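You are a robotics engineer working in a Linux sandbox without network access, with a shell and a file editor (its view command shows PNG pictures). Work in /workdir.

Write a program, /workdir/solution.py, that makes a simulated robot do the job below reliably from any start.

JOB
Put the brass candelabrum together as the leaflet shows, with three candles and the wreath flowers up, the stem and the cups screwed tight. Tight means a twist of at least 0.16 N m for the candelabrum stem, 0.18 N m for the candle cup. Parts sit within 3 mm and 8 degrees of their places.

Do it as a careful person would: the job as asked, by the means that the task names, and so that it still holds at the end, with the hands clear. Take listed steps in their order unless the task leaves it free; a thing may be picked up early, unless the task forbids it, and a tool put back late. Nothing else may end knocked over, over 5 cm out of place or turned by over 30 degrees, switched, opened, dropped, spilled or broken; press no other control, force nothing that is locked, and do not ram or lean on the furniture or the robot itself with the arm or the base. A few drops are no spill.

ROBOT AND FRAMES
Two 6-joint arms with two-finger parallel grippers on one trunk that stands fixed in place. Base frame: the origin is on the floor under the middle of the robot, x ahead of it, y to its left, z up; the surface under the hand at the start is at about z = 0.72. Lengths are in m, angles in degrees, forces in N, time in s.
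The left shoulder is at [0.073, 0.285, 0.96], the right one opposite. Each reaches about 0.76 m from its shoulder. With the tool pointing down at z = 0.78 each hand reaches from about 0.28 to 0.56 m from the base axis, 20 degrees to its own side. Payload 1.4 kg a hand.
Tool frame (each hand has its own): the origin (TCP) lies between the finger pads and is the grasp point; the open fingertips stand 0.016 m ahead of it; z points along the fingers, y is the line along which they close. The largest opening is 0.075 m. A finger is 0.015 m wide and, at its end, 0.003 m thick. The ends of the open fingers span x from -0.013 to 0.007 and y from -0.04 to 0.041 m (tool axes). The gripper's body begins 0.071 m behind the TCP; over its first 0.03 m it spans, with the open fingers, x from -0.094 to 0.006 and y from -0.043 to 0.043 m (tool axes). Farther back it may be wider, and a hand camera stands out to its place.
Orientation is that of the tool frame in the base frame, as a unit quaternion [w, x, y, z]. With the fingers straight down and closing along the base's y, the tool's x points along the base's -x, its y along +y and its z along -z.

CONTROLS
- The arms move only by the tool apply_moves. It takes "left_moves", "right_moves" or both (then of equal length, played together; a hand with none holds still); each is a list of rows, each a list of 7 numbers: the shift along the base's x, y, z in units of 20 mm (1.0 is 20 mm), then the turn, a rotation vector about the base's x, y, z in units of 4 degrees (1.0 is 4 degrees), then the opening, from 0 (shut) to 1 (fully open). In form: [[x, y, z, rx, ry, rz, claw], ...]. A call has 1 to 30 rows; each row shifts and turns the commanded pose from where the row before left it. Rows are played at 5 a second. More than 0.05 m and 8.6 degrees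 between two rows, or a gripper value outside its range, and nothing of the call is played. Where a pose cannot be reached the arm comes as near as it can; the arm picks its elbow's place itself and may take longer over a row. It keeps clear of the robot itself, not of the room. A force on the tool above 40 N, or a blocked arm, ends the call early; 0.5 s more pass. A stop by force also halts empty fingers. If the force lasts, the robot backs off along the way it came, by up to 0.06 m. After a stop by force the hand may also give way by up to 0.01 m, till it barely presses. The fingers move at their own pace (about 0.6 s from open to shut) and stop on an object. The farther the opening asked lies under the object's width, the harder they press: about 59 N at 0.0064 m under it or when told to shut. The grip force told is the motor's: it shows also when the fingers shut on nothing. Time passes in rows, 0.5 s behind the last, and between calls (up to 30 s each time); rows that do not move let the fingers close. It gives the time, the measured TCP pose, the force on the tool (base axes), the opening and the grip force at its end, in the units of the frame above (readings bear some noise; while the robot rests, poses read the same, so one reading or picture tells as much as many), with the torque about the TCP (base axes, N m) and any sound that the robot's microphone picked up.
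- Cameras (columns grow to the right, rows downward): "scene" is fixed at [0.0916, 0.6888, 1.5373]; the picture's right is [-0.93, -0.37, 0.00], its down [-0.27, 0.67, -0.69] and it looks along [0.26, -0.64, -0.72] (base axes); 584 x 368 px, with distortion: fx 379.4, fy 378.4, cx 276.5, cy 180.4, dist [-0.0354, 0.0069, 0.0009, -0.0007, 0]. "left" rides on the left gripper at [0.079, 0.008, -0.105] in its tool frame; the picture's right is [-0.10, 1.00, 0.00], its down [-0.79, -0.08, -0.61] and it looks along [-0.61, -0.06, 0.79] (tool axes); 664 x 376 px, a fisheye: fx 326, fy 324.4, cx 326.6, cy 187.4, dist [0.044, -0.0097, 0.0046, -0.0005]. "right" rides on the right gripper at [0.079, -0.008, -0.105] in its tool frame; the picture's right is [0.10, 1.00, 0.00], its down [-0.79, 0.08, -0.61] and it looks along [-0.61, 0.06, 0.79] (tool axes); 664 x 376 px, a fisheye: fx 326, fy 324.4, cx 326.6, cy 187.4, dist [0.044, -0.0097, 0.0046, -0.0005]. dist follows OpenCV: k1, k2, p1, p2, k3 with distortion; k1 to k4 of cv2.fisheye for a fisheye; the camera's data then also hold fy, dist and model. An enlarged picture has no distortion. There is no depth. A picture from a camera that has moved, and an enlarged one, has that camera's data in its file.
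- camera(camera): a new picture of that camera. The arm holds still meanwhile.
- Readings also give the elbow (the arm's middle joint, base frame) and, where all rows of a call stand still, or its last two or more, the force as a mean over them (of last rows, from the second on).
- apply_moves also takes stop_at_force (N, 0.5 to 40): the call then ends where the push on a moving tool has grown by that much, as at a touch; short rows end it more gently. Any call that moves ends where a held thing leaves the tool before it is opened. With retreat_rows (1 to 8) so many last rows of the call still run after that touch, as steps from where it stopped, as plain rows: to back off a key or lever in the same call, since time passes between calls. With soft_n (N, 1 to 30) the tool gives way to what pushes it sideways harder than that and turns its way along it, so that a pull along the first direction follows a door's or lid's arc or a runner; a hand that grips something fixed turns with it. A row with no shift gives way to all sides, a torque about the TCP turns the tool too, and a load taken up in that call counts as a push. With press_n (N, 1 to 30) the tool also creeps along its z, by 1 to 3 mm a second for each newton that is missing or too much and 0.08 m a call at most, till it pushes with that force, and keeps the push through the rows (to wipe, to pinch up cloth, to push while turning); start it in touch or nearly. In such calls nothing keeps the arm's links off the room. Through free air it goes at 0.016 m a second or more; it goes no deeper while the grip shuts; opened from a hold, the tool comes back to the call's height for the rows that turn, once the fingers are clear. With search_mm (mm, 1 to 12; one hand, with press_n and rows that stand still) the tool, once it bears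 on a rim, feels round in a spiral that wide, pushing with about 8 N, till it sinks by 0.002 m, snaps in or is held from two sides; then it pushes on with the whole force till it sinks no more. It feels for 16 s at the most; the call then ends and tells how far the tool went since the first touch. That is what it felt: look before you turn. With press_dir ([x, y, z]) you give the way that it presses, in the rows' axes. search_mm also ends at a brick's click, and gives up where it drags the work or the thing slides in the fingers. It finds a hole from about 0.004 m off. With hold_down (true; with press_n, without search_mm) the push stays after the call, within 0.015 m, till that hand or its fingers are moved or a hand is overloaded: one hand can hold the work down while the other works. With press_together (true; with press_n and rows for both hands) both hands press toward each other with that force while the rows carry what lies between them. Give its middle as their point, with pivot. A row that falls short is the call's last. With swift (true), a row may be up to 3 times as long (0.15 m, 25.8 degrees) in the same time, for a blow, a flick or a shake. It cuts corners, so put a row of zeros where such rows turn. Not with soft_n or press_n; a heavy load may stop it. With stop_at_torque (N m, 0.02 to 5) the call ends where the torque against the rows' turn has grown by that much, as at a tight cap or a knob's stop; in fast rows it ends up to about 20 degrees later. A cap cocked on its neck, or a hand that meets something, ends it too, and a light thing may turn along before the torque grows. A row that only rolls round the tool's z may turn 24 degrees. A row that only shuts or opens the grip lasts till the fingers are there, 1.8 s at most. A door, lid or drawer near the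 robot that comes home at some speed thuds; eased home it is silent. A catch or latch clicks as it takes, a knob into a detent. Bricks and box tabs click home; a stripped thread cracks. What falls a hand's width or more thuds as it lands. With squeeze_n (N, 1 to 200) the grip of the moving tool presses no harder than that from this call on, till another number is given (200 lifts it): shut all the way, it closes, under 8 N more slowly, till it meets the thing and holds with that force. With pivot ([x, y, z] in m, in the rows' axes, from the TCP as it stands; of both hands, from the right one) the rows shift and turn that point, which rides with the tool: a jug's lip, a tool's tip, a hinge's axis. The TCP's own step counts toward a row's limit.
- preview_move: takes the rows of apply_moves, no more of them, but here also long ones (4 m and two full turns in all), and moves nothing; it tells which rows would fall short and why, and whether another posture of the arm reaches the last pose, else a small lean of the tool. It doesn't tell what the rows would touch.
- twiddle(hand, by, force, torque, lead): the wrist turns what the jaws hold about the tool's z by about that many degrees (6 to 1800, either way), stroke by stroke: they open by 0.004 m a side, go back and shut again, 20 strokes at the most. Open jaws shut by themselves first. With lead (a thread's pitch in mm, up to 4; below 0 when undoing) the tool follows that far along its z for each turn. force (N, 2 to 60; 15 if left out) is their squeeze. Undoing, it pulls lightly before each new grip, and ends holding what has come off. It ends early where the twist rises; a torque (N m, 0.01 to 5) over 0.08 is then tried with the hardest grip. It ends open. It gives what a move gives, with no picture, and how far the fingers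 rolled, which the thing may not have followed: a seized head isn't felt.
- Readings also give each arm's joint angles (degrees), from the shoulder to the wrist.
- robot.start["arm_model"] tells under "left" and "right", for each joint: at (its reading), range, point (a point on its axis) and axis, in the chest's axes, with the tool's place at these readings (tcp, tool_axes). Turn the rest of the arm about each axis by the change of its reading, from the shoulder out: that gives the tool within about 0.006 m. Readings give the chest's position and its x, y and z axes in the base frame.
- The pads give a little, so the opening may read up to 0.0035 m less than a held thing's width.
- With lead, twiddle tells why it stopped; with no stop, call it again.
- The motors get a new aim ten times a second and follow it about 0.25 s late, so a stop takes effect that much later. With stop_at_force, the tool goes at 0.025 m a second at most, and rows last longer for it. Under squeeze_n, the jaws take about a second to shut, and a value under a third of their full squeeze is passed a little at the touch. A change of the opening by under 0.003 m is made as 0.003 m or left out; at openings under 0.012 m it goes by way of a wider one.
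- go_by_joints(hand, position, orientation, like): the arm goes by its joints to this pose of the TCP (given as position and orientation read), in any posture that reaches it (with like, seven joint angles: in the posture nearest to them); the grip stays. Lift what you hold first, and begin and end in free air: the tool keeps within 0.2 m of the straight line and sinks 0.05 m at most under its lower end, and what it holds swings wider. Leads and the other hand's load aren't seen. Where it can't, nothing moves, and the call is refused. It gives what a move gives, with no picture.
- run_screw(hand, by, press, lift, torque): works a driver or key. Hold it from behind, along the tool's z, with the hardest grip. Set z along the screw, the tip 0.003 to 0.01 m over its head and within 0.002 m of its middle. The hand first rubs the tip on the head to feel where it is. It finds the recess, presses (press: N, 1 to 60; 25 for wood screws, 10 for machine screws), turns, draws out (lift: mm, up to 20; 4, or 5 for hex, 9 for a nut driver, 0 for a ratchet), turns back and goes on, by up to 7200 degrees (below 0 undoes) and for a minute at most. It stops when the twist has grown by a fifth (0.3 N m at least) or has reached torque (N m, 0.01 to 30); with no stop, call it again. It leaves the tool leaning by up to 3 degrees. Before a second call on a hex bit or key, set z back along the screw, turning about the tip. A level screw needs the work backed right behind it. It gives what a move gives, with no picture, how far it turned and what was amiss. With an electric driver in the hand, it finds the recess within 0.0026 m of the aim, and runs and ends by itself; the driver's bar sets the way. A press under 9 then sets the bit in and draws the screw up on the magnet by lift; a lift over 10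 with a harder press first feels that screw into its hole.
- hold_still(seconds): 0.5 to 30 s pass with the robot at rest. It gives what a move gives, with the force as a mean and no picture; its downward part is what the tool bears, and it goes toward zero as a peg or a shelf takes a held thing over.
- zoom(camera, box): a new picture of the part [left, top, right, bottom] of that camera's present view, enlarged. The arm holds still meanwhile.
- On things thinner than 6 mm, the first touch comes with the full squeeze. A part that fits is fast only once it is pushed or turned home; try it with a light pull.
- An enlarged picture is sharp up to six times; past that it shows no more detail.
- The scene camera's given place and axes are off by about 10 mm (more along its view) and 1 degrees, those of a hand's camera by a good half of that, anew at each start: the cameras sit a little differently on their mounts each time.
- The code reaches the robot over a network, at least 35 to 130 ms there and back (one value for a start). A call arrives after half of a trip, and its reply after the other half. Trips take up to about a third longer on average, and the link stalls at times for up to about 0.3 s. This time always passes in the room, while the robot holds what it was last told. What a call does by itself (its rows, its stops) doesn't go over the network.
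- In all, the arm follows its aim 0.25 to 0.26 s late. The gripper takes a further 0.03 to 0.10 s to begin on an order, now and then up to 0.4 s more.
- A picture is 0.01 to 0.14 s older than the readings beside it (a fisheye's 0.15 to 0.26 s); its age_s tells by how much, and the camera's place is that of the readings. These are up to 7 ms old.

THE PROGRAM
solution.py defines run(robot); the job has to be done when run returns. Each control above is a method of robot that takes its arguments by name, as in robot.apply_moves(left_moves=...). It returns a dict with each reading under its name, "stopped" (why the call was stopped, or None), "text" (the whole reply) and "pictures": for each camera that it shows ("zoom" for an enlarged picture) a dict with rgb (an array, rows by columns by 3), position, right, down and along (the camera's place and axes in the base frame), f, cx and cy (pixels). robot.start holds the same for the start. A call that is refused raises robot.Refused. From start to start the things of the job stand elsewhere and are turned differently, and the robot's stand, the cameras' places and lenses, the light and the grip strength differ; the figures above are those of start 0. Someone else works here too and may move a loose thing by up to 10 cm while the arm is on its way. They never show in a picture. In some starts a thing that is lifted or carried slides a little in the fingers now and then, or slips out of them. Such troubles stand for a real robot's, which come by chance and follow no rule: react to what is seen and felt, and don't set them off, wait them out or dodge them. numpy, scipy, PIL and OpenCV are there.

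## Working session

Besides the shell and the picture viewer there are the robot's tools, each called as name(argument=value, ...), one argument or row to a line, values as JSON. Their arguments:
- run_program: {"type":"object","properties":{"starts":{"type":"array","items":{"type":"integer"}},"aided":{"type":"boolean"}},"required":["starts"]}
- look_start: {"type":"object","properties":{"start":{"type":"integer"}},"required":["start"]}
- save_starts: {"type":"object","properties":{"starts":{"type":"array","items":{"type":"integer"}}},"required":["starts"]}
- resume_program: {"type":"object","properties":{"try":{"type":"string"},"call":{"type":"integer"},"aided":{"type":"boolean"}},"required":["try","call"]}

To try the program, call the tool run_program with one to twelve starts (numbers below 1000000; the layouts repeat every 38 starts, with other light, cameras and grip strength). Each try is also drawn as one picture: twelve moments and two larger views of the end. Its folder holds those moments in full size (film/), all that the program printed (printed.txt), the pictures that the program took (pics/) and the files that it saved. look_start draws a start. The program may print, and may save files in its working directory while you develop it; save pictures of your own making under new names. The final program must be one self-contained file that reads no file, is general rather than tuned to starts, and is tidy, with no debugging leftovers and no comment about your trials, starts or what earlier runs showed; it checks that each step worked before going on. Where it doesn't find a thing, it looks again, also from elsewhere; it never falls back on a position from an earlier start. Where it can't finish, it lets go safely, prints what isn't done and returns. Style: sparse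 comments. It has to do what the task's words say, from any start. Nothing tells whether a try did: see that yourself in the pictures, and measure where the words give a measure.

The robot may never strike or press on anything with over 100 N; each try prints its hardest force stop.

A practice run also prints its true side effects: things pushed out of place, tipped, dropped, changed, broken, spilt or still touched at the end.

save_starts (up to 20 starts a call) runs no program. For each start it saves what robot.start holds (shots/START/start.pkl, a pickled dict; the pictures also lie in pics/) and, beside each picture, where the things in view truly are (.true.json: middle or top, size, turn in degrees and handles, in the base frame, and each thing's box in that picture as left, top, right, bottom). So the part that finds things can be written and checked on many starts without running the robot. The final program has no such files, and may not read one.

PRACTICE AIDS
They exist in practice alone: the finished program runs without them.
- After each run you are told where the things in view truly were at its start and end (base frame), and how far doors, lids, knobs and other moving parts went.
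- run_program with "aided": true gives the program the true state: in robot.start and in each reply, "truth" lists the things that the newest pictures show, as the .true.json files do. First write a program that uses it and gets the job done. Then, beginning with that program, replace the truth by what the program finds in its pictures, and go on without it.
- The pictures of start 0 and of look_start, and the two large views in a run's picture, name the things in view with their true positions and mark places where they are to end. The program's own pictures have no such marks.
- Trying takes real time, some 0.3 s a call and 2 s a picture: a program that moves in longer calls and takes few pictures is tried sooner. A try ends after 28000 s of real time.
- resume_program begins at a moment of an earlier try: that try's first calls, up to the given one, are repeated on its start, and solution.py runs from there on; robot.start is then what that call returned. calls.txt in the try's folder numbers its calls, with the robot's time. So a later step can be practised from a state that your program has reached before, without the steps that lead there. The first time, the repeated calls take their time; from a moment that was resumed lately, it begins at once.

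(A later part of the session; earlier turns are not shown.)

```bash
cd /workdir && cat src/b_view.py src/c_parts.py
```

```text
# ---------------------------------------------------------------- cameras

class View:
    """A picture from a hand camera, placed by the calibrated arm."""

    def __init__(self, picture, arm):
        self.rgb = np.asarray(picture["rgb"])[..., :3]
        self.size = np.array(self.rgb.shape[1::-1])
        self.f = np.array([picture["f"], picture.get("fy", picture["f"])], float)
        self.centre = np.array([picture["cx"], picture["cy"]], float) - 0.5
        self.k = np.array(picture["dist"], float) if picture.get("model") == "fisheye" else None
        self.hand, self.bent, self.gap = arm.hand, arm.motor + arm.slack, arm.gap
        self.place(arm)
        self.hands = hand_pieces(self.tcp, self.tool, arm.gap, own=True)
        if arm.other:
            self.hands += hand_pieces(*arm.other.pose, arm.other.gap)

    def place(self, arm):
        self.tcp, self.tool = arm.chain.pose(self.bent + arm.zero)
        self.p, self.rot = self.tcp + self.tool @ arm.eye, self.tool @ arm.eye_rot

    def warp(self, t):
        k, t2 = self.k, t * t
        return 1 + t2 * (k[0] + t2 * (k[1] + t2 * (k[2] + t2 * k[3])))

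    def project(self, points):
        c = (points - self.p) @ self.rot
        if self.k is None:
            scale = 1 / np.maximum(c[..., 2], 1e-3)
        else:
            r = np.hypot(c[..., 0], c[..., 1]) + 1e-9
            t = np.minimum(np.arctan2(r, c[..., 2]), 1.6)
            scale = t * self.warp(t) / r
        return c[..., :2] * scale[..., None] * self.f + self.centre

    def own_rays(self, pixels):
        xy = (pixels - self.centre) / self.f
        r = norm(xy)[..., None] + 1e-9
        if self.k is None:
            return unit(np.concatenate([xy, np.ones_like(r)], -1))
        t = r
        for _ in range(6):
            t = r / self.warp(t)
        return np.concatenate([xy / r * np.sin(t), np.cos(t)], -1)

    def rays(self, pixels):
        return self.own_rays(np.asarray(pixels, float)) @ self.rot.T

    def inside(self, pixels, margin=0):
        return ((pixels >= margin) & (pixels <= self.size - 1 - margin)).all(-1)


def sample(image, pixels):
    flat = np.asarray(pixels, np.float32).reshape(-1, 2)
    grid = np.pad(flat, ((0, -len(flat) % 1024), (0, 0))).reshape(-1, 1024, 2)
    out = cv2.remap(image, grid, None, cv2.INTER_LINEAR, borderMode=cv2.BORDER_REPLICATE)
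    return out.reshape((-1,) + image.shape[2:])[:len(flat)].reshape(np.shape(pixels)[:-1] + image.shape[2:])


def own_fingers(views):
    """The pixels that stay dark in all of a hand's pictures."""
    bright = np.sort([cv2.GaussianBlur(v.rgb.max(-1), (0, 0), 1) for v in views], axis=0)[-2]
    labels, _ = ndimage.label(bright < 0.42 * np.percentile(bright, 75))
    return np.isin(labels, np.setdiff1d(labels[-1], [0]))


def feature_tracks(views, hidden):
    """Points of the room seen in several views: per sighting its view, track and ray."""
    sift = cv2.SIFT_create(1200, contrastThreshold=0.02)
    found = []
    for v in views:
        mask = 255 - 255 * cv2.dilate(hidden[v.hand].astype(np.uint8), np.ones((13, 13), np.uint8))
        points, marks = sift.detectAndCompute(cv2.cvtColor(v.rgb, cv2.COLOR_RGB2GRAY), mask)
        rays = v.own_rays(np.array([k.pt for k in points]) - 0.25)
        found.append((rays, np.sqrt(marks / marks.sum(1, keepdims=True))))
    first = np.r_[0, np.cumsum([len(rays) for rays, _ in found])]
    links = []
    for i, j in itertools.combinations(range(len(views)), 2):
        like = found[i][1] @ found[j][1].T
        a, b = np.arange(len(like)), like.argmax(1)
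        best, mutual = like[a, b], like.argmax(0)[b] == a
        like[a, b] = 0
        ra, rb = found[i][0], found[j][0][b]
        plane = unit(np.cross(ra @ views[i].rot.T, views[j].p - views[i].p))
        ok = mutual & (1 - best < 0.62 * (1 - like.max(1))) & (np.abs((plane * (rb @ views[j].rot.T)).sum(1)) < 0.2)
        if ok.sum() < 14:
            continue
        _, fits = cv2.findEssentialMat(ra[ok, :2] / ra[ok, 2:], rb[ok, :2] / rb[ok, 2:], np.eye(3), cv2.RANSAC, 0.99, 0.003)
        if fits is not None and fits.sum() >= 12:
            links.append(np.c_[first[i] + a[ok], first[j] + b[ok]][fits.ravel() > 0])
    if len(links) < len(views):
        raise Trouble("the pictures have too little in common to calibrate the arms")
    links = np.vstack(links)
    graph = sparse.coo_matrix((np.ones(len(links)), links.T), shape=(first[-1],) * 2)
    track = sparse.csgraph.connected_components(graph, directed=False)[1]
    view = np.repeat(np.arange(len(views)), np.diff(first))
    count = np.bincount(track)
    distinct = np.bincount(np.unique(np.c_[track, view], axis=0)[:, 0])
    keep = ((count >= 2) & (count == distinct))[track]
    return view[keep], np.unique(track[keep], return_inverse=True)[1], np.vstack([rays for rays, _ in found])[keep]


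def calibrate(arms, views, hidden):
    """Bundle adjustment of the joints' zeros and the cameras' mounts."""
    view, track, seen = feature_tracks(views, hidden)
    n, names = len(views), list(arms)
    across = unit(np.cross(seen, Y))
    across = np.stack([across, np.cross(seen, across)], 1)
    x = np.zeros(24 + 6 * n)
    spread = np.r_[np.tile([0.025] * 6 + [0.005] * 3 + [0.008] * 3, 2), np.tile([3e-4] * 3 + [1e-3] * 3, n)]

    def cameras():
        places, rots, effect = [], [], np.zeros((n, 6, len(x)))
        for i, v in enumerate(views):
            arm, o, own = arms[v.hand], 12 * names.index(v.hand), 24 + 6 * i
            q = v.bent + arm.zero + x[o:o + 6]
            p, rot = arm.chain.pose(q)
            eye = p + rot @ (arm.eye + x[o + 6:o + 9])
            places.append(eye + x[own:own + 3])
            rots.append(turn(x[own + 3:own + 6]) @ rot @ turn(x[o + 9:o + 12]) @ arm.eye_rot)
            effect[i, :, o:o + 6] = arm.chain.jacobian(q, eye)
            effect[i, :3, o + 6:o + 9] = effect[i, 3:, o + 9:o + 12] = rot
            effect[i, :, own:own + 6] = np.eye(6)
        return np.array(places)[view], np.array(rots)[view], effect.reshape(6 * n, -1)

    rows = np.arange(2 * len(view)).repeat(9)
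    cols = np.c_[6 * view[:, None] + np.arange(6), 6 * n + 3 * track[:, None] + np.arange(3)].repeat(2, 0).ravel()
    for it in range(20):
        p, rot, effect = cameras()
        ray = np.einsum("nij,nj->ni", rot, seen)
        if it in (0, 4, 8):
            off = np.eye(3) - ray[:, :, None] * ray[:, None, :]
            lhs, rhs = np.zeros((track.max() + 1, 3, 3)), np.zeros((track.max() + 1, 3, 1))
            np.add.at(lhs, track, off + 1e-6 * np.eye(3))
            np.add.at(rhs, track, off @ p[..., None] + 1e-6 * (p + ray)[..., None])
            points = np.linalg.solve(lhs, rhs)[..., 0]
        far = norm(points[track] - p)
        toward = unit(points[track] - p)
        sides = np.einsum("nkj,nij->nki", across, rot)
        miss = np.einsum("nki,ni->nk", sides, toward)
        usable = ((toward * ray).sum(1) > 0.9) & (far > 0.1)
        weight = usable / np.sqrt(1 + (norm(miss) / max(0.0015, 0.06 * 0.68 ** it)) ** 2) / 0.0011
        by_point = (sides - miss[:, :, None] * toward[:, None, :]) / np.maximum(far, 0.1)[:, None, None]
        blocks = np.concatenate([-by_point, sides @ skew(toward), by_point], 2) * weight[:, None, None]
        jac = sparse.csr_matrix((blocks.ravel(), (rows, cols)))
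        cam, pts, res = jac[:, :6 * n], jac[:, 6 * n:], (miss * weight[:, None]).ravel()
        own = (pts.T @ pts + 30 * sparse.identity(pts.shape[1])).tobsr((3, 3))
        own = sparse.bsr_matrix((np.linalg.inv(own.data), own.indices, own.indptr))
        mixed = cam.T @ pts
        lhs = effect.T @ (cam.T @ cam - mixed @ own @ mixed.T).toarray() @ effect + np.diag(spread ** -2)
        step = -np.linalg.solve(lhs, effect.T @ (cam.T @ res - mixed @ (own @ (pts.T @ res))) + x / spread ** 2)
        points = points - (own @ (pts.T @ res + mixed.T @ (effect @ step))).reshape(-1, 3)
        x += step
    good = usable & (norm(miss) < 0.003)
    if good.mean() < 0.5:
        raise Trouble("the arms could not be calibrated")
    for arm, own in zip(arms.values(), x[:24].reshape(2, 12)):
        arm.zero = arm.zero + own[:6]
        arm.eye, arm.eye_rot = arm.eye + own[6:9], turn(own[9:]) @ arm.eye_rot
    for v in views:
        v.place(arms[v.hand])
    log("calibration", good.sum(), len(good), np.median(norm(miss)) * 326, np.round(x[:24].reshape(2, 12)[:, :6] / DEG, 2).tolist())
    return points[np.bincount(track[good], minlength=len(points)) >= 3]


SURVEY = np.array([
    [46, 4, 109, 66, 90, 46], [12, 21, 99, 38, 63, 96], [-41, 8, 119, 46, 60, 88], [-18, 38, 67, 85, 83, 34],
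    [15, 35, 70, 75, 92, -18], [16, 32, 65, 82, 96, -70], [50, 22, 96, 33, 115, -95], [42, 32, 91, 42, 120, -95],
    [8, 11, 122, 33, 124, -94], [-6, 30, 94, 68, 125, -94], [-4, 29, 77, 70, 117, -94], [-19, 31, 72, 71, 104, -83],
    [-18, 23, 87, 51, 109, -92], [-8, -13, 129, 61, 104, -2]]) * DEG
PARK = np.array([-25, -15, 112, 70, 90, 0]) * DEG


def survey(arm):
    views = []
    for q in SURVEY:
        arm.follow(arm.sweep(q), rest=2)
        views.append(arm.look())
    arm.follow(arm.sweep(PARK))
    return views


# ---------------------------------------------------------------- shapes

def ring(centre, axis, radius, n):
    a = np.arange(n) * 2 * np.pi / n
    return np.asarray(centre, float) + radius * heading(a) @ swing(Z, axis).T


def lathe(profile, at=(0, 0, 0), n=48):
    """Convex pieces of a turned shape; the profile lists (radius, height) in mm."""
    rings = [ring(at + z * Z, Z, r, n) * MM for r, z in profile]
    return [np.vstack(pair) for pair in zip(rings, rings[1:])]


def tube(path, radius):
    path = np.array(path, float)
    return [np.vstack([ring(end, b - a, radius, 16) for end in (a, b)]) * MM for a, b in zip(path, path[1:])]


def block(*spans):
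    return np.array(list(itertools.product(*spans)), float) * MM


SPAN = 88 * MM
BRANCH = [(12, 11), (23, 11), (28.5, 8.8), (32, 3), (39, -26), (43, -32.5), (51, -35.6), (79, -37.5), (85.5, -35), (88, -28), (88, -19)]
SHAPES = {
    "foot": lathe([(61.5, 0), (62, 1), (62, 3), (59, 4.5), (34, 7), (32, 11), (18, 17.5), (12, 22), (13, 24)], n=96)
    + lathe([(3.8, 24), (3.8, 34.5), (3.1, 36)]),
    "stem": lathe([(13, 0), (13, 5), (8, 12), (9, 19), (14.5, 28), (14.5, 43.5), (7.5, 61), (7.5, 66), (13, 70), (13, 75)])
    + lathe([(3.7, 75), (3.7, 102), (3.1, 104)]),
    "cup": lathe([(10, 0), (10, 8), (13.5, 13), (13.5, 33), (14.8, 36)]),
    "pan": lathe([(12, 0), (22, 2), (25, 5), (26.7, 11)]),
    "candle": lathe([(11, 0), (11, 94), (9.5, 102), (2, 109)]),
    "wreath": lathe([(52, 1), (58, 6), (59, 12), (54, 18)]),
    "cross": lathe([(11, 0), (13, 3), (13, 17), (11, 20)]) + [
        piece for s in (1, -1) for piece in tube([(s * x, 0, z) for x, z in BRANCH], 4.5)
        + lathe([(5, -19), (11.7, -9.5), (11.7, -4)], s * SPAN / MM * X)
        + lathe([(3.8, -4), (3.8, 6), (3.1, 8)], s * SPAN / MM * X)],
}


class Part:
    """A part; p is the middle of its underside and the third column of rot its axis."""

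    def __init__(self, kind, p, rot=np.eye(3), shape=None):
        self.kind, self.p, self.rot, self.shape = kind, np.array(p, float), rot, shape or SHAPES[kind]

    @property
    def axis(self):
        return self.rot[:, 2]

    @property
    def height(self):
        return self.shape[-1][:, 2].max() if self.kind != "cross" else 0.02

    def at(self, height):
        return self.p + self.axis * height

    def pieces(self):
        return [self.p + piece @ self.rot.T for piece in self.shape]

    @property
    def middle(self):
        return self.at(self.height / 2)

    def copy(self):
        return Part(self.kind, self.p, self.rot, self.shape)

    def within(self, p, rot):
        """The part as seen from a frame."""
        return Part(self.kind, (self.p - p) @ rot, rot.T @ self.rot)

    def place(self, local, p, rot):
        self.p, self.rot = p + rot @ local.p, rot @ local.rot


def finger_pieces(gap):
    """Convex pieces of both fingers in the tool's frame."""
    levels = [(14, -4, 3), (-15, -25, 7), (-38, -47, 16), (-52, -95, 22), (-70, -95, 26)]
    rims = [block((back, 8.5), (0, thick), (z,)) for z, back, thick in levels]
    return [(np.vstack(pair) + Y * gap / 2) * [1, s, 1] for s in (1, -1) for pair in zip(rims, rims[1:])]


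PALM = [block((-97, 8.5), (-46, 46), (-102, -70)), block((-100, -12), (-32, 32), (-200, -102)),
        block((-12, 80), (-16, 16), (-136, -121))]
CAMERA_BODY = np.array([[x, y, z] for x, z in [(69, -122), (89, -100), (123, -130), (101, -150)] for y in (-24, 24)]) * MM


def hand_pieces(p, rot, gap, own=False):
    return [p + piece @ rot.T for piece in finger_pieces(gap) + (PALM[:1] if own else PALM + [CAMERA_BODY])]


def blocked(eye, points, pieces, margin):
    """Which points are hidden from the eye behind convex pieces grown by the margin."""
    out = np.zeros(len(points), bool)
    for piece in pieces:
        planes = ConvexHull(piece).equations
        here = planes[:, :3] @ eye + planes[:, 3] - margin
        slope = (points - eye) @ planes[:, :3].T
        t = -here / np.where(np.abs(slope) < 1e-12, 1e-12, slope)
        out |= np.maximum(np.where(slope < 0, t, 0).max(1), 0) < np.minimum(np.where(slope >= 0, t, 1).min(1), 1)
    return out


# ---------------------------------------------------------------- fitting outlines

def balanced(view):
    """The picture with the tablecloth's colour cast taken out."""
    if not hasattr(view, "_balanced"):
        image = cv2.GaussianBlur(view.rgb.astype(np.float32), (0, 0), 0.7)
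        small = image[::4, ::4].reshape(-1, 3)
        pale = small[(small[:, 2] > 0.62 * small[:, 0]) & (small[:, 2] > 0.5 * np.percentile(small[:, 2], 97))]
        white = np.median(pale / (pale[:, 1:2] + 1), axis=0) if len(pale) > 300 else np.array([1.06, 1, 0.92])
        view._balanced = image / (white / white[1]).astype(np.float32)
    return view._balanced


def yellowness(colour):
    return (colour[..., 1] - colour[..., 2]) / (colour[..., 1] + 25)


def paint(mask, pixels, value=1):
    hull = cv2.convexHull(np.clip(pixels, -9000, 9000).astype(np.float32))
    cv2.fillConvexPoly(mask, np.round(hull * 16).astype(np.int32), value, cv2.LINE_8, 4)


def outline(view, pieces, others=(), pitch=4.0):
    """Points on the outline of convex pieces: their places, pixels and outward normals."""
    mask = np.zeros(view.size[::-1], np.uint8)
    points, normals = [np.zeros((0, 3))], [np.zeros((0, 2))]
    for piece in others:
        if ((piece - view.p) @ view.rot[:, 2]).min() > 0.03:
            paint(mask, view.project(piece))
    for piece in pieces:
        if ((piece - view.p) @ view.rot[:, 2]).min() < 0.03:
            continue
        pixels = view.project(piece)
        paint(mask, pixels)
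        order = cv2.convexHull(pixels.astype(np.float32), returnPoints=False).ravel()
        order = np.r_[order, order[0]]
        edges = np.diff(pixels[order], axis=0)
        run = np.r_[0, np.cumsum(norm(edges))]
        at = np.arange(pitch / 2, run[-1], pitch)
        k = np.searchsorted(run, at, "right") - 1
        points.append(piece[order[k]] + ((at - run[k]) / norm(edges[k]))[:, None] * (piece[order[k + 1]] - piece[order[k]]))
        normals.append(unit(edges[k, ::-1] * [1, -1]))
    points, normals = np.vstack(points), np.vstack(normals)
    pixels = view.project(points)
    keep = view.inside(pixels, 5)
    for out in (2, 4):
        u = np.clip(np.round(pixels + out * normals).astype(int), 0, view.size - 1)
        keep &= mask[u[:, 1], u[:, 0]] == 0
    return points[keep], pixels[keep], normals[keep]


def find_edges(view, pixels, normals, reach, kind):
    """How far along each normal the part's edge lies, and how clear it is."""
    steps = np.arange(-reach - 4, reach + 5)
    colour = sample(balanced(view), pixels[:, None] + steps[:, None] * normals[:, None])
    if kind == "wreath":
        own = np.clip((0.55 - colour[..., 2] / np.percentile(balanced(view)[::8, ::8, 2], 85)) / 0.3, 0, 1)
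    else:
        own = np.clip((yellowness(colour) - 0.04) / 0.4, 0, 1)
    w = 3 if view.k is None else 2
    box = ndimage.uniform_filter1d(own, 3, axis=1)
    inner, outer = np.roll(box, w, 1), np.roll(box, -w, 1)
    slope = norm(np.gradient(colour, axis=1)) / (colour.max(-1) + 60)
    score = (inner - outer + np.minimum(slope * 2.5, 0.6) * (1 - outer))[:, 4:-4]
    rows = np.arange(len(pixels))
    k = (score * (1 - 0.4 * (steps[4:-4] / reach) ** 2)).argmax(1)
    near = k[:, None] + 4 + np.arange(-2, 3)
    peak = norm(np.gradient(colour, axis=1))[rows[:, None], near] ** 3 + 1e-6
    return (steps[near] * peak).sum(1) / peak.sum(1), np.clip((score[rows, k] - 0.15) / 0.45, 0, 1)


def fit(parts, views, spreads, others=(), search=0.006, rounds=9, loose=None):
    """Moves the parts until their outlines match the views.

    A spread holds how far a part may shift and turn along the base's axes (6 values, or a covariance). Each
    view may also be off a little. Returns per part the share of its outline that matched and its covariance.
    """
    n, m = len(parts), len(views)
    prior = linalg.block_diag(*[np.linalg.inv(s) if np.ndim(s) == 2 else np.diag(np.array(s, float) ** -2) for s in spreads],
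                              *[np.diag(np.repeat([k, 3 * k], 3) ** -2.0) for k in loose or [5e-4] * m])
    x = np.zeros(6 * (n + m))
    homes = [(k.p, k.rot) for k in (*parts, *views)]
    pivots = [part.middle for part in parts] + [v.p for v in views]
    fixed = [piece for other in others for piece in other.pieces()]
    for it in range(rounds):
        rows, matched, total = [], np.zeros(n), np.zeros(n)
        pieces = [part.pieces() for part in parts]
        for (i, part), (j, v) in itertools.product(enumerate(parts), enumerate(views)):
            rest = fixed + [piece for k in range(n) if k != i for piece in pieces[k]]
            points, pixels, normals = outline(v, pieces[i], rest, 4.0 if v.k is None else 2.5)
            seen = ~blocked(v.p, points, v.hands, 0.0012)
            points, pixels, normals = points[seen], pixels[seen], normals[seen]
            if len(points) < 6:
                continue
            per_metre = v.f[0] / norm(points.mean(0) - v.p)
            reach = int(np.clip(search * 0.62 ** it * per_metre, 3, 60))
            shift, clear = find_edges(v, pixels, normals, reach, part.kind)
            pull = np.stack([((v.project(points + 1e-4 * e) - pixels) * normals).sum(1) / 1e-4 for e in np.eye(3)], 1)
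            jac = np.zeros((len(points), len(x)))
            for k, sign in ((i, 1), (n + j, -1)):
                jac[:, 6 * k:6 * k + 6] = sign * np.c_[pull, np.cross(points - pivots[k] - x[6 * k:6 * k + 3], pull)]
            noise = 0.5 + per_metre * (2e-3 if part.kind == "wreath" else 1e-4)
            rows.append(np.c_[jac, shift, clear, np.full((len(points), 2), [noise, reach])])
            matched[i] += ((np.abs(shift) < 1.6 * noise) & (clear > 0.15)).sum()
            total[i] += len(points)
        if not rows:
            return [(0.0, np.eye(6))] * n
        rows = np.vstack(rows)
        jac, (shift, clear, noise, reach) = rows[:, :-4], rows[:, -4:].T
        step = np.zeros(len(x))
        for scale in (0.6, 0.3, 0.15):
            weight = clear / (1 + ((shift - jac @ step) / np.maximum(noise, scale * reach)) ** 2) / (noise * 2.5) ** 2
            information = jac.T * weight @ jac + prior
            step = np.linalg.solve(information, jac.T @ (weight * shift) - prior @ x)
        x += step
        for k, thing in enumerate((*parts, *views)):
            spin = turn(x[6 * k + 3:6 * k + 6])
            thing.p, thing.rot = pivots[k] + x[6 * k:6 * k + 3] + spin @ (homes[k][0] - pivots[k]), spin @ homes[k][1]
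    for v, (p, rot) in zip(views, homes[n:]):
        v.fitted, v.p, v.rot = (v.p, v.rot), p, rot
    covariance = np.linalg.inv(information)
    return [(matched[i] / max(total[i], 25), covariance[6 * i:6 * i + 6, 6 * i:6 * i + 6]) for i in range(n)]
```

```bash
cd /workdir && cat src/d_plan.py dev/jkit.py dev/devkit.py dev/lib.py dev/ykit.py dev/e17.py dev/e18.py dev/lay.py dev/last.py dev/build.py
```

```text
# ---------------------------------------------------------------- keeping clear

Solid = collections.namedtuple("Solid", "centre rot half round")


def box(centre, half, rot=np.eye(3)):
    return Solid(np.array(centre, float), rot, np.array(half, float), False)


def drum(a, b, radius):
    return Solid((a + b) / 2, swing(Z, (b - a) * np.sign((b - a)[2] + 1e-9)), np.array([radius, radius, norm(b - a) / 2]), True)


BULK = {
    "foot": [(62, 0, 6), (34, 6, 12), (28, 12, 15), (22, 15, 18), (16, 18, 24), (4, 24, 36)],
    "stem": [(14.5, 0, 50), (13, 50, 75), (4, 75, 104)],
    "cup": [(11, 0, 9), (14.8, 9, 36)],
    "pan": [(26.7, 0, 11)],
    "candle": [(11, 0, 109), (2, 109, 117)],
    "wreath": [(60, 0, 21)],
    "cross": [(13, 0, 20)],
}
FRAME = [box((0, 0, 0.84), (0.162, 0.42, 0.052)), drum(np.array([-0.04, 0, 0.89]), np.array([-0.04, 0, 1.7]), 0.05)]


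def solids_of(part):
    solids = [drum(part.at(a * MM), part.at(b * MM), r * MM) for r, a, b in BULK[part.kind]]
    if part.kind == "wreath":
        solids = [drum(p, p + 0.021 * part.axis, 0.016) for p in ring(part.p, part.axis, 0.046, 14)]
    if part.kind == "cross":
        solids += [box(part.at(0.003), np.array([40, 7, 13]) * MM, part.rot), box(part.at(-0.026), np.array([93, 7, 16]) * MM, part.rot)]
        for end in (part.p + s * SPAN * part.rot[:, 0] for s in (1, -1)):
            solids += [drum(end + a * MM * part.axis, end + b * MM * part.axis, r * MM) for r, a, b in [(12, -19, -4), (4, -4, 8)]]
    return solids


def distance(points, solids, cap=0.03):
    """From each point to the nearest solid, up to the cap."""
    flat = points.reshape(-1, 3)
    out = np.full(len(flat), cap)
    columns = np.ascontiguousarray(flat.T, np.float32)
    low, high = columns.min(1), columns.max(1)
    for s in solids:
        reach = np.abs(s.rot) @ s.half + cap
        if (s.centre - reach > high).any() or (s.centre + reach < low).any():
            continue
        near = np.flatnonzero(np.abs(columns[1] - np.float32(s.centre[1])) < reach[1])
        for k in (0, 2):
            near = near[np.abs(columns[k, near] - s.centre[k]) < reach[k]]
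        d = np.abs((flat[near] - s.centre) @ s.rot)
        d = np.c_[np.hypot(d[:, 0], d[:, 1]), d[:, 2]] - s.half[1:] if s.round else d - s.half
        out[near] = np.minimum(out[near], norm(np.maximum(d, 0)) + np.minimum(d.max(1), 0))
    return out.reshape(points.shape[:-1])


def finger_skin():
    depth, back, thick = np.array([(-70, -95, 26), (-52, -95, 22), (-47, -66, 19), (-38, -47, 16), (-15, -25, 7), (0, -14, 5), (15, -4, 3)]).T
    points = []
    for z in (15, 7, -1, -10, -20, -30, -39, -47, -52, -68):
        x0 = np.interp(z, depth, back)
        xs = np.linspace(x0, 8, int((8 - x0) / (8 - z / 6)) + 2)
        points += [(x, y, z, 1 + (15 - z) / 20) for x in xs for y in (0, np.interp(z, depth, thick))]
    return np.array(points) * MM


def palm_skin():
    points = [*CAMERA_BODY, *CAMERA_BODY[::2] * [1, 0, 1]]
    for piece in PALM:
        low, high = piece.min(0), piece.max(0)
        grid = np.array(list(itertools.product(*[np.linspace(a, b, int((b - a) / 0.03) + 2) for a, b in zip(low, high)])))
        points += list(grid[(np.isclose(grid, low) | np.isclose(grid, high)).any(1)])
    return np.c_[points, np.full(len(points), 0.006)]


FINGER_SKIN, PALM_SKIN = finger_skin(), palm_skin()


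def hand_skin(gap, held=None):
    """Points on the hand, and on a part given in the tool's frame, each with the room it needs."""
    finger = FINGER_SKIN + [0, gap / 2, 0, 0]
    skin = [finger, finger * [1, -1, 1, 1], PALM_SKIN]
    if held is not None:
        points = np.vstack([np.linspace(*np.split(piece, 2), 9).reshape(-1, 3) for piece in held.pieces()])
        points = points[np.unique(np.round(points / 0.012), axis=0, return_index=True)[1]]
        skin.append(np.c_[points, np.zeros(len(points))])
    return np.vstack(skin)


def links(arm, q):
    """Middle points along the arm's links, and their radii."""
    p, rot, points, axes = arm.chain.frames(q)
    wrist = p - rot @ [0.044, 0, 0.1663]
    fore = points[..., 3, :] - points[..., 2, :]
    knee = points[..., 2, :] + 0.2 * fore + 0.05 * unit(np.cross(fore, axes[..., 2, :]))
    return np.stack([points[..., 1, :], points[..., 2, :], knee, points[..., 3, :], wrist], -2), [0.05, 0.05, 0.046, 0.044]


def arm_solids(arm, q=None, grown=0.008):
    q = arm.q if q is None else q
    p, rot = arm.chain.pose(q)
    joints, radii = links(arm, q)
    solids = [drum(a - r * 0.7 * unit(b - a), b + r * 0.7 * unit(b - a), r + grown) for a, b, r in zip(joints, joints[1:], radii)]
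    for piece in finger_pieces(arm.gap) + PALM + [CAMERA_BODY]:
        solids.append(box(p + rot @ (piece.min(0) + piece.max(0)) / 2, np.ptp(piece, axis=0) / 2 + grown, rot))
    return solids


def clearance(arm, q, solids, skin, table=True):
    """How much room each posture leaves between the arm and the solids; the fingertips may ignore the table."""
    q = np.asarray(q)
    p, rot = arm.chain.pose(q)
    solids = [*solids, *FRAME]
    points = p[..., None, :] + skin[:, :3] @ np.swapaxes(rot, -1, -2)
    above = points[..., 2] - TABLE + (0 if table else skin[:, 3] < 0.0025)
    hand = (np.minimum(distance(points, solids), above) - skin[:, 3]).min(-1)
    joints, _ = links(arm, q)
    beads = np.concatenate([np.linspace(joints[..., k, :], joints[..., k + 1, :], n, axis=-2) for k, n in [(1, 2), (2, 7), (3, 3)]], -2)
    return np.minimum(hand, np.minimum(distance(beads, solids, 0.08), beads[..., 2] - TABLE).min(-1) - 0.05)


def strain(q, room):
    """How awkward postures are."""
    return 0.3 * norm((q - EASY) * [0.5, 0.5, 0.7, 0.5, 0.9, 0.6]) + np.clip(1 - room / (14 * DEG), 0, 2) ** 2


EASY = np.array([15, 25, 95, 55, 90, 0]) * DEG


def route(arm, goal, solids, skin, room=0.018):
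    """Waypoints to a posture that keep clear of the solids, or None."""
    rng = np.random.default_rng(0)
    ends = np.array([arm.q, goal])
    least = np.minimum(clearance(arm, ends, solids, skin) - 0.002, room)
    p, rot = arm.chain.pose(ends)
    shifts = np.r_[[Z * h for h in (0.04, 0.09, 0.16, 0.24)], rng.normal([-0.04, 0, 0.1], 0.06, (16, 3))]
    lifted, reach = arm.solve(p[:, None] + shifts, np.broadcast_to(rot[:, None], (2, len(shifts), 3, 3)))
    between = ends[0] + rng.random((40, 1)) * (ends[1] - ends[0]) + rng.normal([0, -0.35, -0.1, 0, 0, 0], 0.3, (40, 6))
    spare = np.vstack([lifted[reach > 2 * DEG], np.clip(between, LOW + 5 * DEG, HIGH - 5 * DEG), PARK])
    nodes = np.vstack([ends, spare[clearance(arm, spare, solids, skin) > room]])
    at = arm.chain.pose(nodes)[0]
    cost = norm(at[:, None] - at) + 0.1 * norm(nodes[:, None] - nodes) + 0.05
    checked = set()
    for _ in range(150):
        length, before = sparse.csgraph.dijkstra(np.where(np.isinf(cost), 0, cost), indices=0, return_predecessors=True)
        if np.isinf(length[1]):
            break
        chain = [1]
        while chain[-1]:
            chain.append(before[chain[-1]])
        for i, j in set(zip(chain, chain[1:])) - checked:
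            path = np.linspace(nodes[i], nodes[j], int(cost[i, j] / 0.018) + 2)
            away = norm(arm.chain.pose(path)[0][:, None] - p)
            if (clearance(arm, path, solids, skin) < np.minimum((least + 0.25 * away).min(1), room)).any():
                cost[i, j] = cost[j, i] = np.inf
                break
            checked.add((i, j))
        else:
            return nodes[chain[-2::-1]]
    return route(arm, goal, solids, skin, room / 2) if room > 0.006 else None


def viewpoints(arm, target, solids, skin, bearings, elevations, far=(0.17, 0.3), n=2500):
    """Postures from which the hand's camera sees the target, with the directions it looks in."""
    rng = np.random.default_rng(1)
    bearing, elevation, away = rng.uniform(*bearings, n), rng.uniform(*elevations, n), rng.uniform(*far, n)
    along = heading(bearing) * np.cos(elevation)[:, None] - Z * np.sin(elevation)[:, None]
    own = unit(np.c_[rng.uniform(-0.3, 0.3, n), rng.uniform(-0.38, -0.24, n), np.ones(n)])
    rot = turn(along * rng.uniform(-np.pi, np.pi, (n, 1))) @ swing(own, along) @ arm.eye_rot.T
    q, room = arm.solve(target - along * away[:, None] - rot @ arm.eye, rot)
    cost = strain(q, room) + 4 * away
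    k = np.flatnonzero(room > 3 * DEG)
    k = k[np.argsort(cost[k])[:250]]
    if len(k):
        k = k[clearance(arm, q[k], solids, skin) > 0.016]
    return q[k], along[k], cost[k]


def in_sight(eyes, points, solids):
    """The share of the points that each eye sees past the solids."""
    toward = eyes[:, None] - points
    beads = points[:, None] + toward[:, :, None] * np.linspace(0.05, 0.9, 24)[:, None] ** 1.3
    return (distance(beads, solids, 0.004).min(-1) > 0.001).mean(1)


def rate(arm, p, rot, solids, skin, extra=0.0, rise=0.04, most=240):
    """The cost of each tool pose that is to be reached from above: infinite where it can't be."""
    q, room = arm.solve(p + np.linspace(0, rise, int(rise / 0.045) + 2)[:, None, None] * Z, rot)
    room = room.min(0)
    first = np.where(room > 2 * DEG, strain(q[0], room) + extra, np.inf)
    order = np.argsort(first)[:np.isfinite(first).sum()]
    cost = np.full(len(p), np.inf)
    for start in range(0, len(order), most):
        k = order[start:start + most]
        k = k[clearance(arm, q[0, k], solids, skin) > -0.001]
        if len(k):
            free = np.minimum(clearance(arm, q[0, k], solids, skin, table=False), clearance(arm, q[1:, k], solids, skin).min(0))
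            cost[k] = np.where(free > -0.001, first[k] + 0.7 * np.clip(1 - free / 0.007, 0, 2) ** 2, np.inf)
        if np.isfinite(cost).sum() > most / 6:
            break
    return cost
import io,time
class Counted:
    """wraps the robot; snapshots the job before each call"""
    def __init__(s,robot,n=0):
        s.r,s.n,s.start,s.Refused,s.job=robot,n,robot.start,robot.Refused,None
        s.f=open('states.pkl','wb');s.wall=[];s.last=time.time()
    def snap(s):
        if s.job is None: return
        pickle.dump((s.n,freeze(s.job)),s.f);s.f.flush()
    def __getattr__(s,k):
        def f(**a):
            t0=time.time();s.snap();t=time.time();r=getattr(s.r,k)(**a);s.n+=1;s.wall.append((k,len(a.get('left_moves') or a.get('right_moves') or []),time.time()-t,t0-s.last,r.get('time')));s.last=time.time();return r
        return f
def freeze(job):
    class P(pickle.Pickler):
        def persistent_id(s,o):
            if isinstance(o,Counted) or type(o).__name__=='Robot': return ('robot',)
            if isinstance(o,View): return ('none',)
            if isinstance(o,type) and o.__name__ in globals() and globals()[o.__name__] is o: return ('class',o.__name__)
            if isinstance(o,np.ndarray) and o.ndim==3 and o.dtype==np.uint8: return ('rgb',o.shape)
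            if isinstance(o,list):
                for k,v in SHAPES.items():
                    if o is v: return ('shape',k)
    b=io.BytesIO();P(b).dump(job.__dict__);return b.getvalue()
def thaw(run,n,robot,cls=None):
    import glob
    class U(pickle.Unpickler):
        def persistent_load(s,k): return {'robot':lambda:robot,'none':lambda:None,'class':lambda:globals()[k[1]],'rgb':lambda:np.zeros(k[1],np.uint8),'shape':lambda:SHAPES[k[1]]}[k[0]]()
    with open(sorted(glob.glob(f'/workdir/runs/{run}*'))[-1]+'/states.pkl','rb') as f:
        while True:
            try: m,b=pickle.load(f)
            except EOFError: assert n is None;break
            if m==n: break
    job=(cls or Job).__new__(cls or Job);job.__dict__.update(U(io.BytesIO(b)).load())
    if robot is not None: robot.job=job
    return job
def tell(job,names):
    seen={}
    for c in('left','right'):
        for t in job.arms[0].robot.camera(camera=c).get('truth',[]):
            if any(n in t['name'] for n in names) and norm(np.array(t['centre'][:2])-job.foot.p[:2])<.12: seen[t['name'],tuple(t['centre'])]=t
    for t in seen.values(): log('   TRUE',t['name'],t['centre'],'yaw',t['yaw'],'tilt',t['tilt'],t['foot_top_z'])
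def run(robot):
    import traceback
    global ROBOT
    ROBOT=Counted(robot,globals().get('CALL',0))
    try: main(ROBOT)
    except Exception: log(''.join(traceback.format_exc().splitlines(True)[-9:]))
    ROBOT.snap();W=ROBOT.wall;pickle.dump(W,open('wall.pkl','wb'));log('wall',{k:(sum(w[0]==k for w in W),round(sum(w[2] for w in W if w[0]==k))) for k in{w[0] for w in W}},'rows',sum(w[1] for w in W),'compute',round(sum(w[3] for w in W)))
_log=log
def log(*w): _log(f'[{ROBOT.n}]' if 'ROBOT' in globals() else '',*w)
import sys, pickle, os
np.set_printoptions(precision=4, suppress=True, linewidth=150)
LOGF = open("log.txt", "w", buffering=1)
VIEWF = open("views.pkl", "wb")
def log(*w): print(*w, file=LOGF)
def keep(v, tag=""):
    d = {k: x for k, x in v.__dict__.items() if not k.startswith('_')}; d['tag'] = tag
    pickle.dump(d, VIEWF); VIEWF.flush(); return v
def save_cal(arms, name):
    pickle.dump({h: (a.zero, a.eye, a.eye_rot) for h, a in arms.items()}, open(f"/workdir/dev/cal_{name}.pkl", "wb"))
def load_cal(arms, name):
    for h, c in pickle.load(open(f"/workdir/dev/cal_{name}.pkl", "rb")).items():
        arms[h].zero, arms[h].eye, arms[h].eye_rot = c
def truth(robot, name=None):
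    return [t for t in robot.camera(camera="scene")["truth"] if name is None or name in t["name"]]
import glob,pickle,sys,os
for _f in sorted(glob.glob('/workdir/src/*.py')): exec(compile(open(_f).read(),_f,'exec'),globals())
np.set_printoptions(precision=4,suppress=True,linewidth=150)
def rundir(r): return sorted(glob.glob(f'/workdir/runs/{r}*'))[-1]
def views(r,name='views'):
    out=[]
    with open(rundir(r)+f'/{name}.pkl','rb') as f:
        while True:
            try: d=pickle.load(f)
            except EOFError: break
            v=View.__new__(View);v.__dict__.update(d);out.append(v)
    return out
def poly(im,uv,col=(255,0,255),k=1):
    cv2.polylines(im,[np.round(((uv+.5)*k-.5)*16).astype(np.int32)],False,col,1,cv2.LINE_AA,4)
def dots(im,uv,col=(255,0,255),k=1):
    for u in np.reshape(uv,(-1,2)):
        u=np.round((u+.5)*k-.5).astype(int)
        if 0<=u[0]<im.shape[1] and 0<=u[1]<im.shape[0]: im[u[1],u[0]]=col
def show(ims,cols=2,w=None,out='/workdir/pics/s.png'):
    ims=[np.dstack([i]*3) if i.ndim==2 else i for i in ims]
    W=w or max(i.shape[1] for i in ims)
    ims=[cv2.resize(i,(W,int(i.shape[0]*W/i.shape[1])),interpolation=cv2.INTER_AREA if W<i.shape[1] else cv2.INTER_CUBIC) for i in ims]
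    rows=[]
    for k in range(0,len(ims),cols):
        r=ims[k:k+cols];H=max(i.shape[0] for i in r)
        r=np.hstack([np.pad(i,((0,H-i.shape[0]),(0,0),(0,0))) for i in r]);rows.append(np.pad(r,((0,0),(0,W*cols-r.shape[1]),(0,0))))
    cv2.imwrite(out,np.vstack(rows)[...,::-1])
def rect(v,o,u,w,ur,wr,s,grid=5,gamma=1):
    """plane o+a*u+b*w, ranges in mm, s px/mm"""
    a,b=np.meshgrid(np.arange(ur[0],ur[1],1/s),np.arange(wr[1],wr[0],-1/s))
    im=sample(v.rgb,v.project(np.array(o)+MM*(a[...,None]*np.array(u)+b[...,None]*np.array(w))))
    im=(255*(im/255.)**gamma).astype(np.uint8);g=im.copy()
    for k in range(-400,400,grid):
        x=int(round((k-ur[0])*s));y=int(round((wr[1]-k)*s))
        cv2.line(g,(x,0),(x,im.shape[0]),(0,255,255));cv2.line(g,(0,y),(im.shape[1],y),(0,255,255))
    im=cv2.addWeighted(im,.72,g,.28,0)
    for k in range(-400,400,2*grid):
        cv2.putText(im,str(k),(int((k-ur[0])*s)-6,10),0,.35,(255,0,255));cv2.putText(im,str(k),(0,int((wr[1]-k)*s)+4),0,.35,(255,0,255))
    return im
def overlay(v,parts,k=1,fitted=True):
    im=cv2.resize(v.rgb,None,fx=k,fy=k,interpolation=cv2.INTER_CUBIC) if k!=1 else v.rgb.copy()
    p,r=v.p,v.rot
    if fitted and hasattr(v,'fitted'): v.p,v.rot=v.fitted
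    for part in parts:
        P,uv,nn=outline(v,part.pieces(),pitch=3/k);b=blocked(v.p,P,v.hands,.0012)
        dots(im,uv[~b],(255,0,255),k);dots(im,uv[b],(0,255,255),k)
    v.p,v.rot=p,r
    return im
def rehand(V):
    for v in V:
        if not hasattr(v,'hands'): v.hands=hand_pieces(v.tcp,v.tool,v.gap,True)
    return V
KINDS={'candelabrum foot':'foot','candelabrum stem':'stem','candle cup':'cup','drip pan':'pan','table candle':'candle','box wreath':'wreath','cross arm':'cross'}
def from_truth(T):
    parts,fixed=[],[]
    for t in T:
        c=np.array(t['centre']);k=KINDS.get(t['name']);yaw=t['yaw']*DEG
        if k is None:
            if t['foot_top_z'][1]>.72 and t['foot_top_z'][0]>.7 and max(t['size'])<.6:
                if 'stand' in t['name']:
                    fixed+=[box([*c[:2],.726],[t['size'][0]/2,t['size'][1]/2,.006],turn(Z*yaw)),drum(np.r_[c[:2],.72],np.r_[c[:2],.777],.012)]
                elif 'candelabrum leaf' in t['name']:
                    fixed.append(box(c+[.03,0,0],np.array(t['size'])/2,turn(Z*yaw)))
                else: fixed.append(box(c,np.array(t['size'])/2,turn(Z*yaw)))
            continue
        if t['tilt']>60: rot=lying(yaw+(np.pi if k=='cup' else 0))
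        else: rot=turn(Z*yaw)
        p=Part(k,c,rot);p.p=c-p.axis*{'cross':-.007,'candle':.0575,'wreath':.0105}.get(k,p.height/2);parts.append(p)
    return parts,fixed
class X_:
    def __init__(s,robot,start=1,cal='0.1489'):
        sys.path.insert(0,'/workdir/dev');import lay
        s.robot=robot;s.arms={h:Arm(robot,h) for h in('left','right')};s.L,s.R=s.arms.values();s.L.other,s.R.other=s.R,s.L
        load_cal(s.arms,cal)
        T=lay.truth(start)
        s.parts,s.fixed=from_truth(T)
        for p in s.parts: p.p=p.p+[-.0028,-.0008,0]
        s.fixed.append(box([.7,.1,.85],[.12,.7,.135]));s.held={}
    def one(s,k,i=0): return [p for p in s.parts if p.kind==k][i]
    def solids(s,arm,skip=()):
        return s.fixed+[o for p in s.parts if p not in skip for o in solids_of(p)]+arm_solids(arm.other)
    def skin(s,arm): return hand_skin(arm.gap,s.held.get(arm.hand,(None,None))[1])
    def travel(s,arm,q,rest=1):
        w=route(arm,q,s.solids(arm,[s.held.get(arm.hand,(None,))[0]]),s.skin(arm))
        if w is None: raise Trouble('no route')
        path=[];q0=arm.q
        for k in w: path+=list(arm.sweep(k,q0));q0=k
        r=arm.follow(path,rest=rest)
        if r: log('STOP',r)
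    def view(s,arm,t,rad,bear=(-np.pi,np.pi),el=(.6,1.2),far=(.17,.3),tag=''):
        q,al,c=viewpoints(arm,t,s.solids(arm),s.skin(arm),bear,el,far)
        if not len(q): log('no viewpoint');return None
        s.travel(arm,q[0],2);return keep(arm.zoom(t,rad),tag)
    def settle(s,arm,p,rot,tol=.0004,n=4):
        for i in range(n):
            arm.move(p,rot,rest=2);e=arm.p-p;log('   settle',e*1e3,np.round(turn_of(arm.rot@rot.T)/DEG,2))
            if norm(e)<tol:break
    def grab(s,arm,part):
        p,r=arm.pose;s.held[arm.hand]=(part,Part(part.kind,(part.p-p)@r,r.T@part.rot))
    def carried(s,arm):
        part,h=s.held[arm.hand];p,r=arm.pose;part.p,part.rot=p+r@h.p,r@h.rot;return part
    def save(s,n): pickle.dump(([(p.kind,p.p,p.rot) for p in s.parts],{h:(s.parts.index(a),b.p,b.rot) for h,(a,b) in s.held.items()},{h:(a.aim,a.play,a.opening,a.load) for h,a in s.arms.items()}),open(f'/workdir/dev/st_{n}.pkl','wb'))
    def load(s,n):
        P,H,A=pickle.load(open(f'/workdir/dev/st_{n}.pkl','rb'));s.parts=[Part(*p) for p in P]
        s.held={h:(s.parts[i],Part(s.parts[i].kind,p,r)) for h,(i,p,r) in H.items()}
        for h,a in s.arms.items(): a.aim,a.play,a.opening,_=A[h];a.read(s.robot.start)
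CALL=20
class Exp(Job):
    def insert(self,arm,kind,stud):
        part=arm.part;mouth=lambda:self.place_of(kind,stud)+Z*.012
        arm.move(*self.aim_held(arm,mouth()+Z*.008),step=.01,rest=1)
        self.second_view(arm,mouth(),0)
        for i in range(2):
            seen,score=self.measure([keep(h.zoom(mouth()+Z*.02,.06),'insert') for h in self.arms],arm)
            arm.move(*self.aim_held(arm,mouth()+Z*.008),step=.01,rest=1)
        log('READY');rng=np.random.default_rng(0);rec=[]
        for k in range(30):
            off=np.r_[rng.uniform(-.0035,.0035,2),0];tr=[]
            for h in(.004,.001,-.0015,-.004,-.007):
                arm.move(*self.aim_held(arm,mouth()+off+Z*h),step=.001,rest=1,free=h>.002);tr.append((part.p-mouth())*1e3)
            rec.append(tr);log(np.round(off*1e3,1)[:2],*np.round(tr,1)[1:])
            arm.move(*self.aim_held(arm,np.r_[part.p[:2],mouth()[2]+.008]),step=.003,rest=1)
        pickle.dump(rec,open('rec.pkl','wb'));raise Trouble('end')
def seeded(robot,cls):
    x=X_(robot);x.load('foot')
    job=cls(robot);job.parts=x.parts;job.fixtures=x.fixed;job.foot=x.one('foot');job.foot.p[2]=.7195;job.foot.rot=np.eye(3)
    for a,b in zip(job.arms,(x.L,x.R)): a.aim,a.play,a.opening,a.zero,a.eye,a.eye_rot=b.aim,b.play,b.opening,b.zero,b.eye,b.eye_rot
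    job.cloth=np.array([[a,b,TABLE] for a in np.arange(.22,.53,.01) for b in np.arange(-.44,.44,.01)]);robot.job=job
    return job
def main(robot):
    seeded(robot,Exp).install('stem',0)
CALL=57
def main(robot):
    job=thaw('040',CALL,robot);arm=job.arms[1];part=arm.part
    job.insert(arm,'stem',0);job.mounted['stem',0]=part;job.let_go(arm);job.line_up();job.screw('stem',0);job.line_up();log('== done stem')
    for kind,stud in STEPS[1:5]:
        job.install(kind,stud);tell(job,[kind,'foot']);log('== done',kind,stud)
import json,pickle,numpy as np
def truth(s):
    out=[]
    for c in ['scene','left','right']:
        for t in json.load(open(f'/workdir/shots/{s}/pics/000_{c}.true.json'))['things']:
            if not any(o['name']==t['name'] and np.allclose(o['centre'],t['centre'],atol=2e-3) for o in out): out.append(t)
    return out
if __name__=='__main__':
  for s in range(40):
    T=truth(s)
    d=pickle.load(open(f'/workdir/shots/{s}/start.pkl','rb'))
    print('==',s,'scene',d['pictures']['scene']['position'],d['pictures']['scene']['rgb'].shape,round(d['pictures']['scene']['f']), 'L',d['left_position'],'R',d['right_position'])
    if s<6:
      for t in sorted(T,key=lambda t:t['name']):
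        print('   ',t['name'],t['centre'],t['size'],t['yaw'],t['tilt'],t['foot_top_z'],{k:v for k,v in t.items() if k not in ('name','centre','size','yaw','tilt','foot_top_z','box')})
exec(open('/workdir/dev/lib.py').read())
d=sorted(glob.glob('/workdir/runs/*'))[-1];r=os.path.basename(d)[:3];print(d,open(d+'/calls.txt').read().splitlines()[-1])
print('\n'.join(l[:400] for l in open(d+'/log.txt').read().splitlines()))
V=views(r);print([v.tag for v in V])
if V: show([v.rgb for v in V[-int(sys.argv[1]) if len(sys.argv)>1 else -8:]],4,400)
import sys,glob
src=''.join(open(f).read() for f in sorted(glob.glob('/workdir/src/*.py')))
if len(sys.argv)>1:
    src+='\n\n'+open('/workdir/dev/devkit.py').read()
    for f in sys.argv[1:]:
        if f!='dev': src+='\n\n'+open(f).read()
open('/workdir/solution.py','w').write(src)
compile(src,'solution.py','exec')
```

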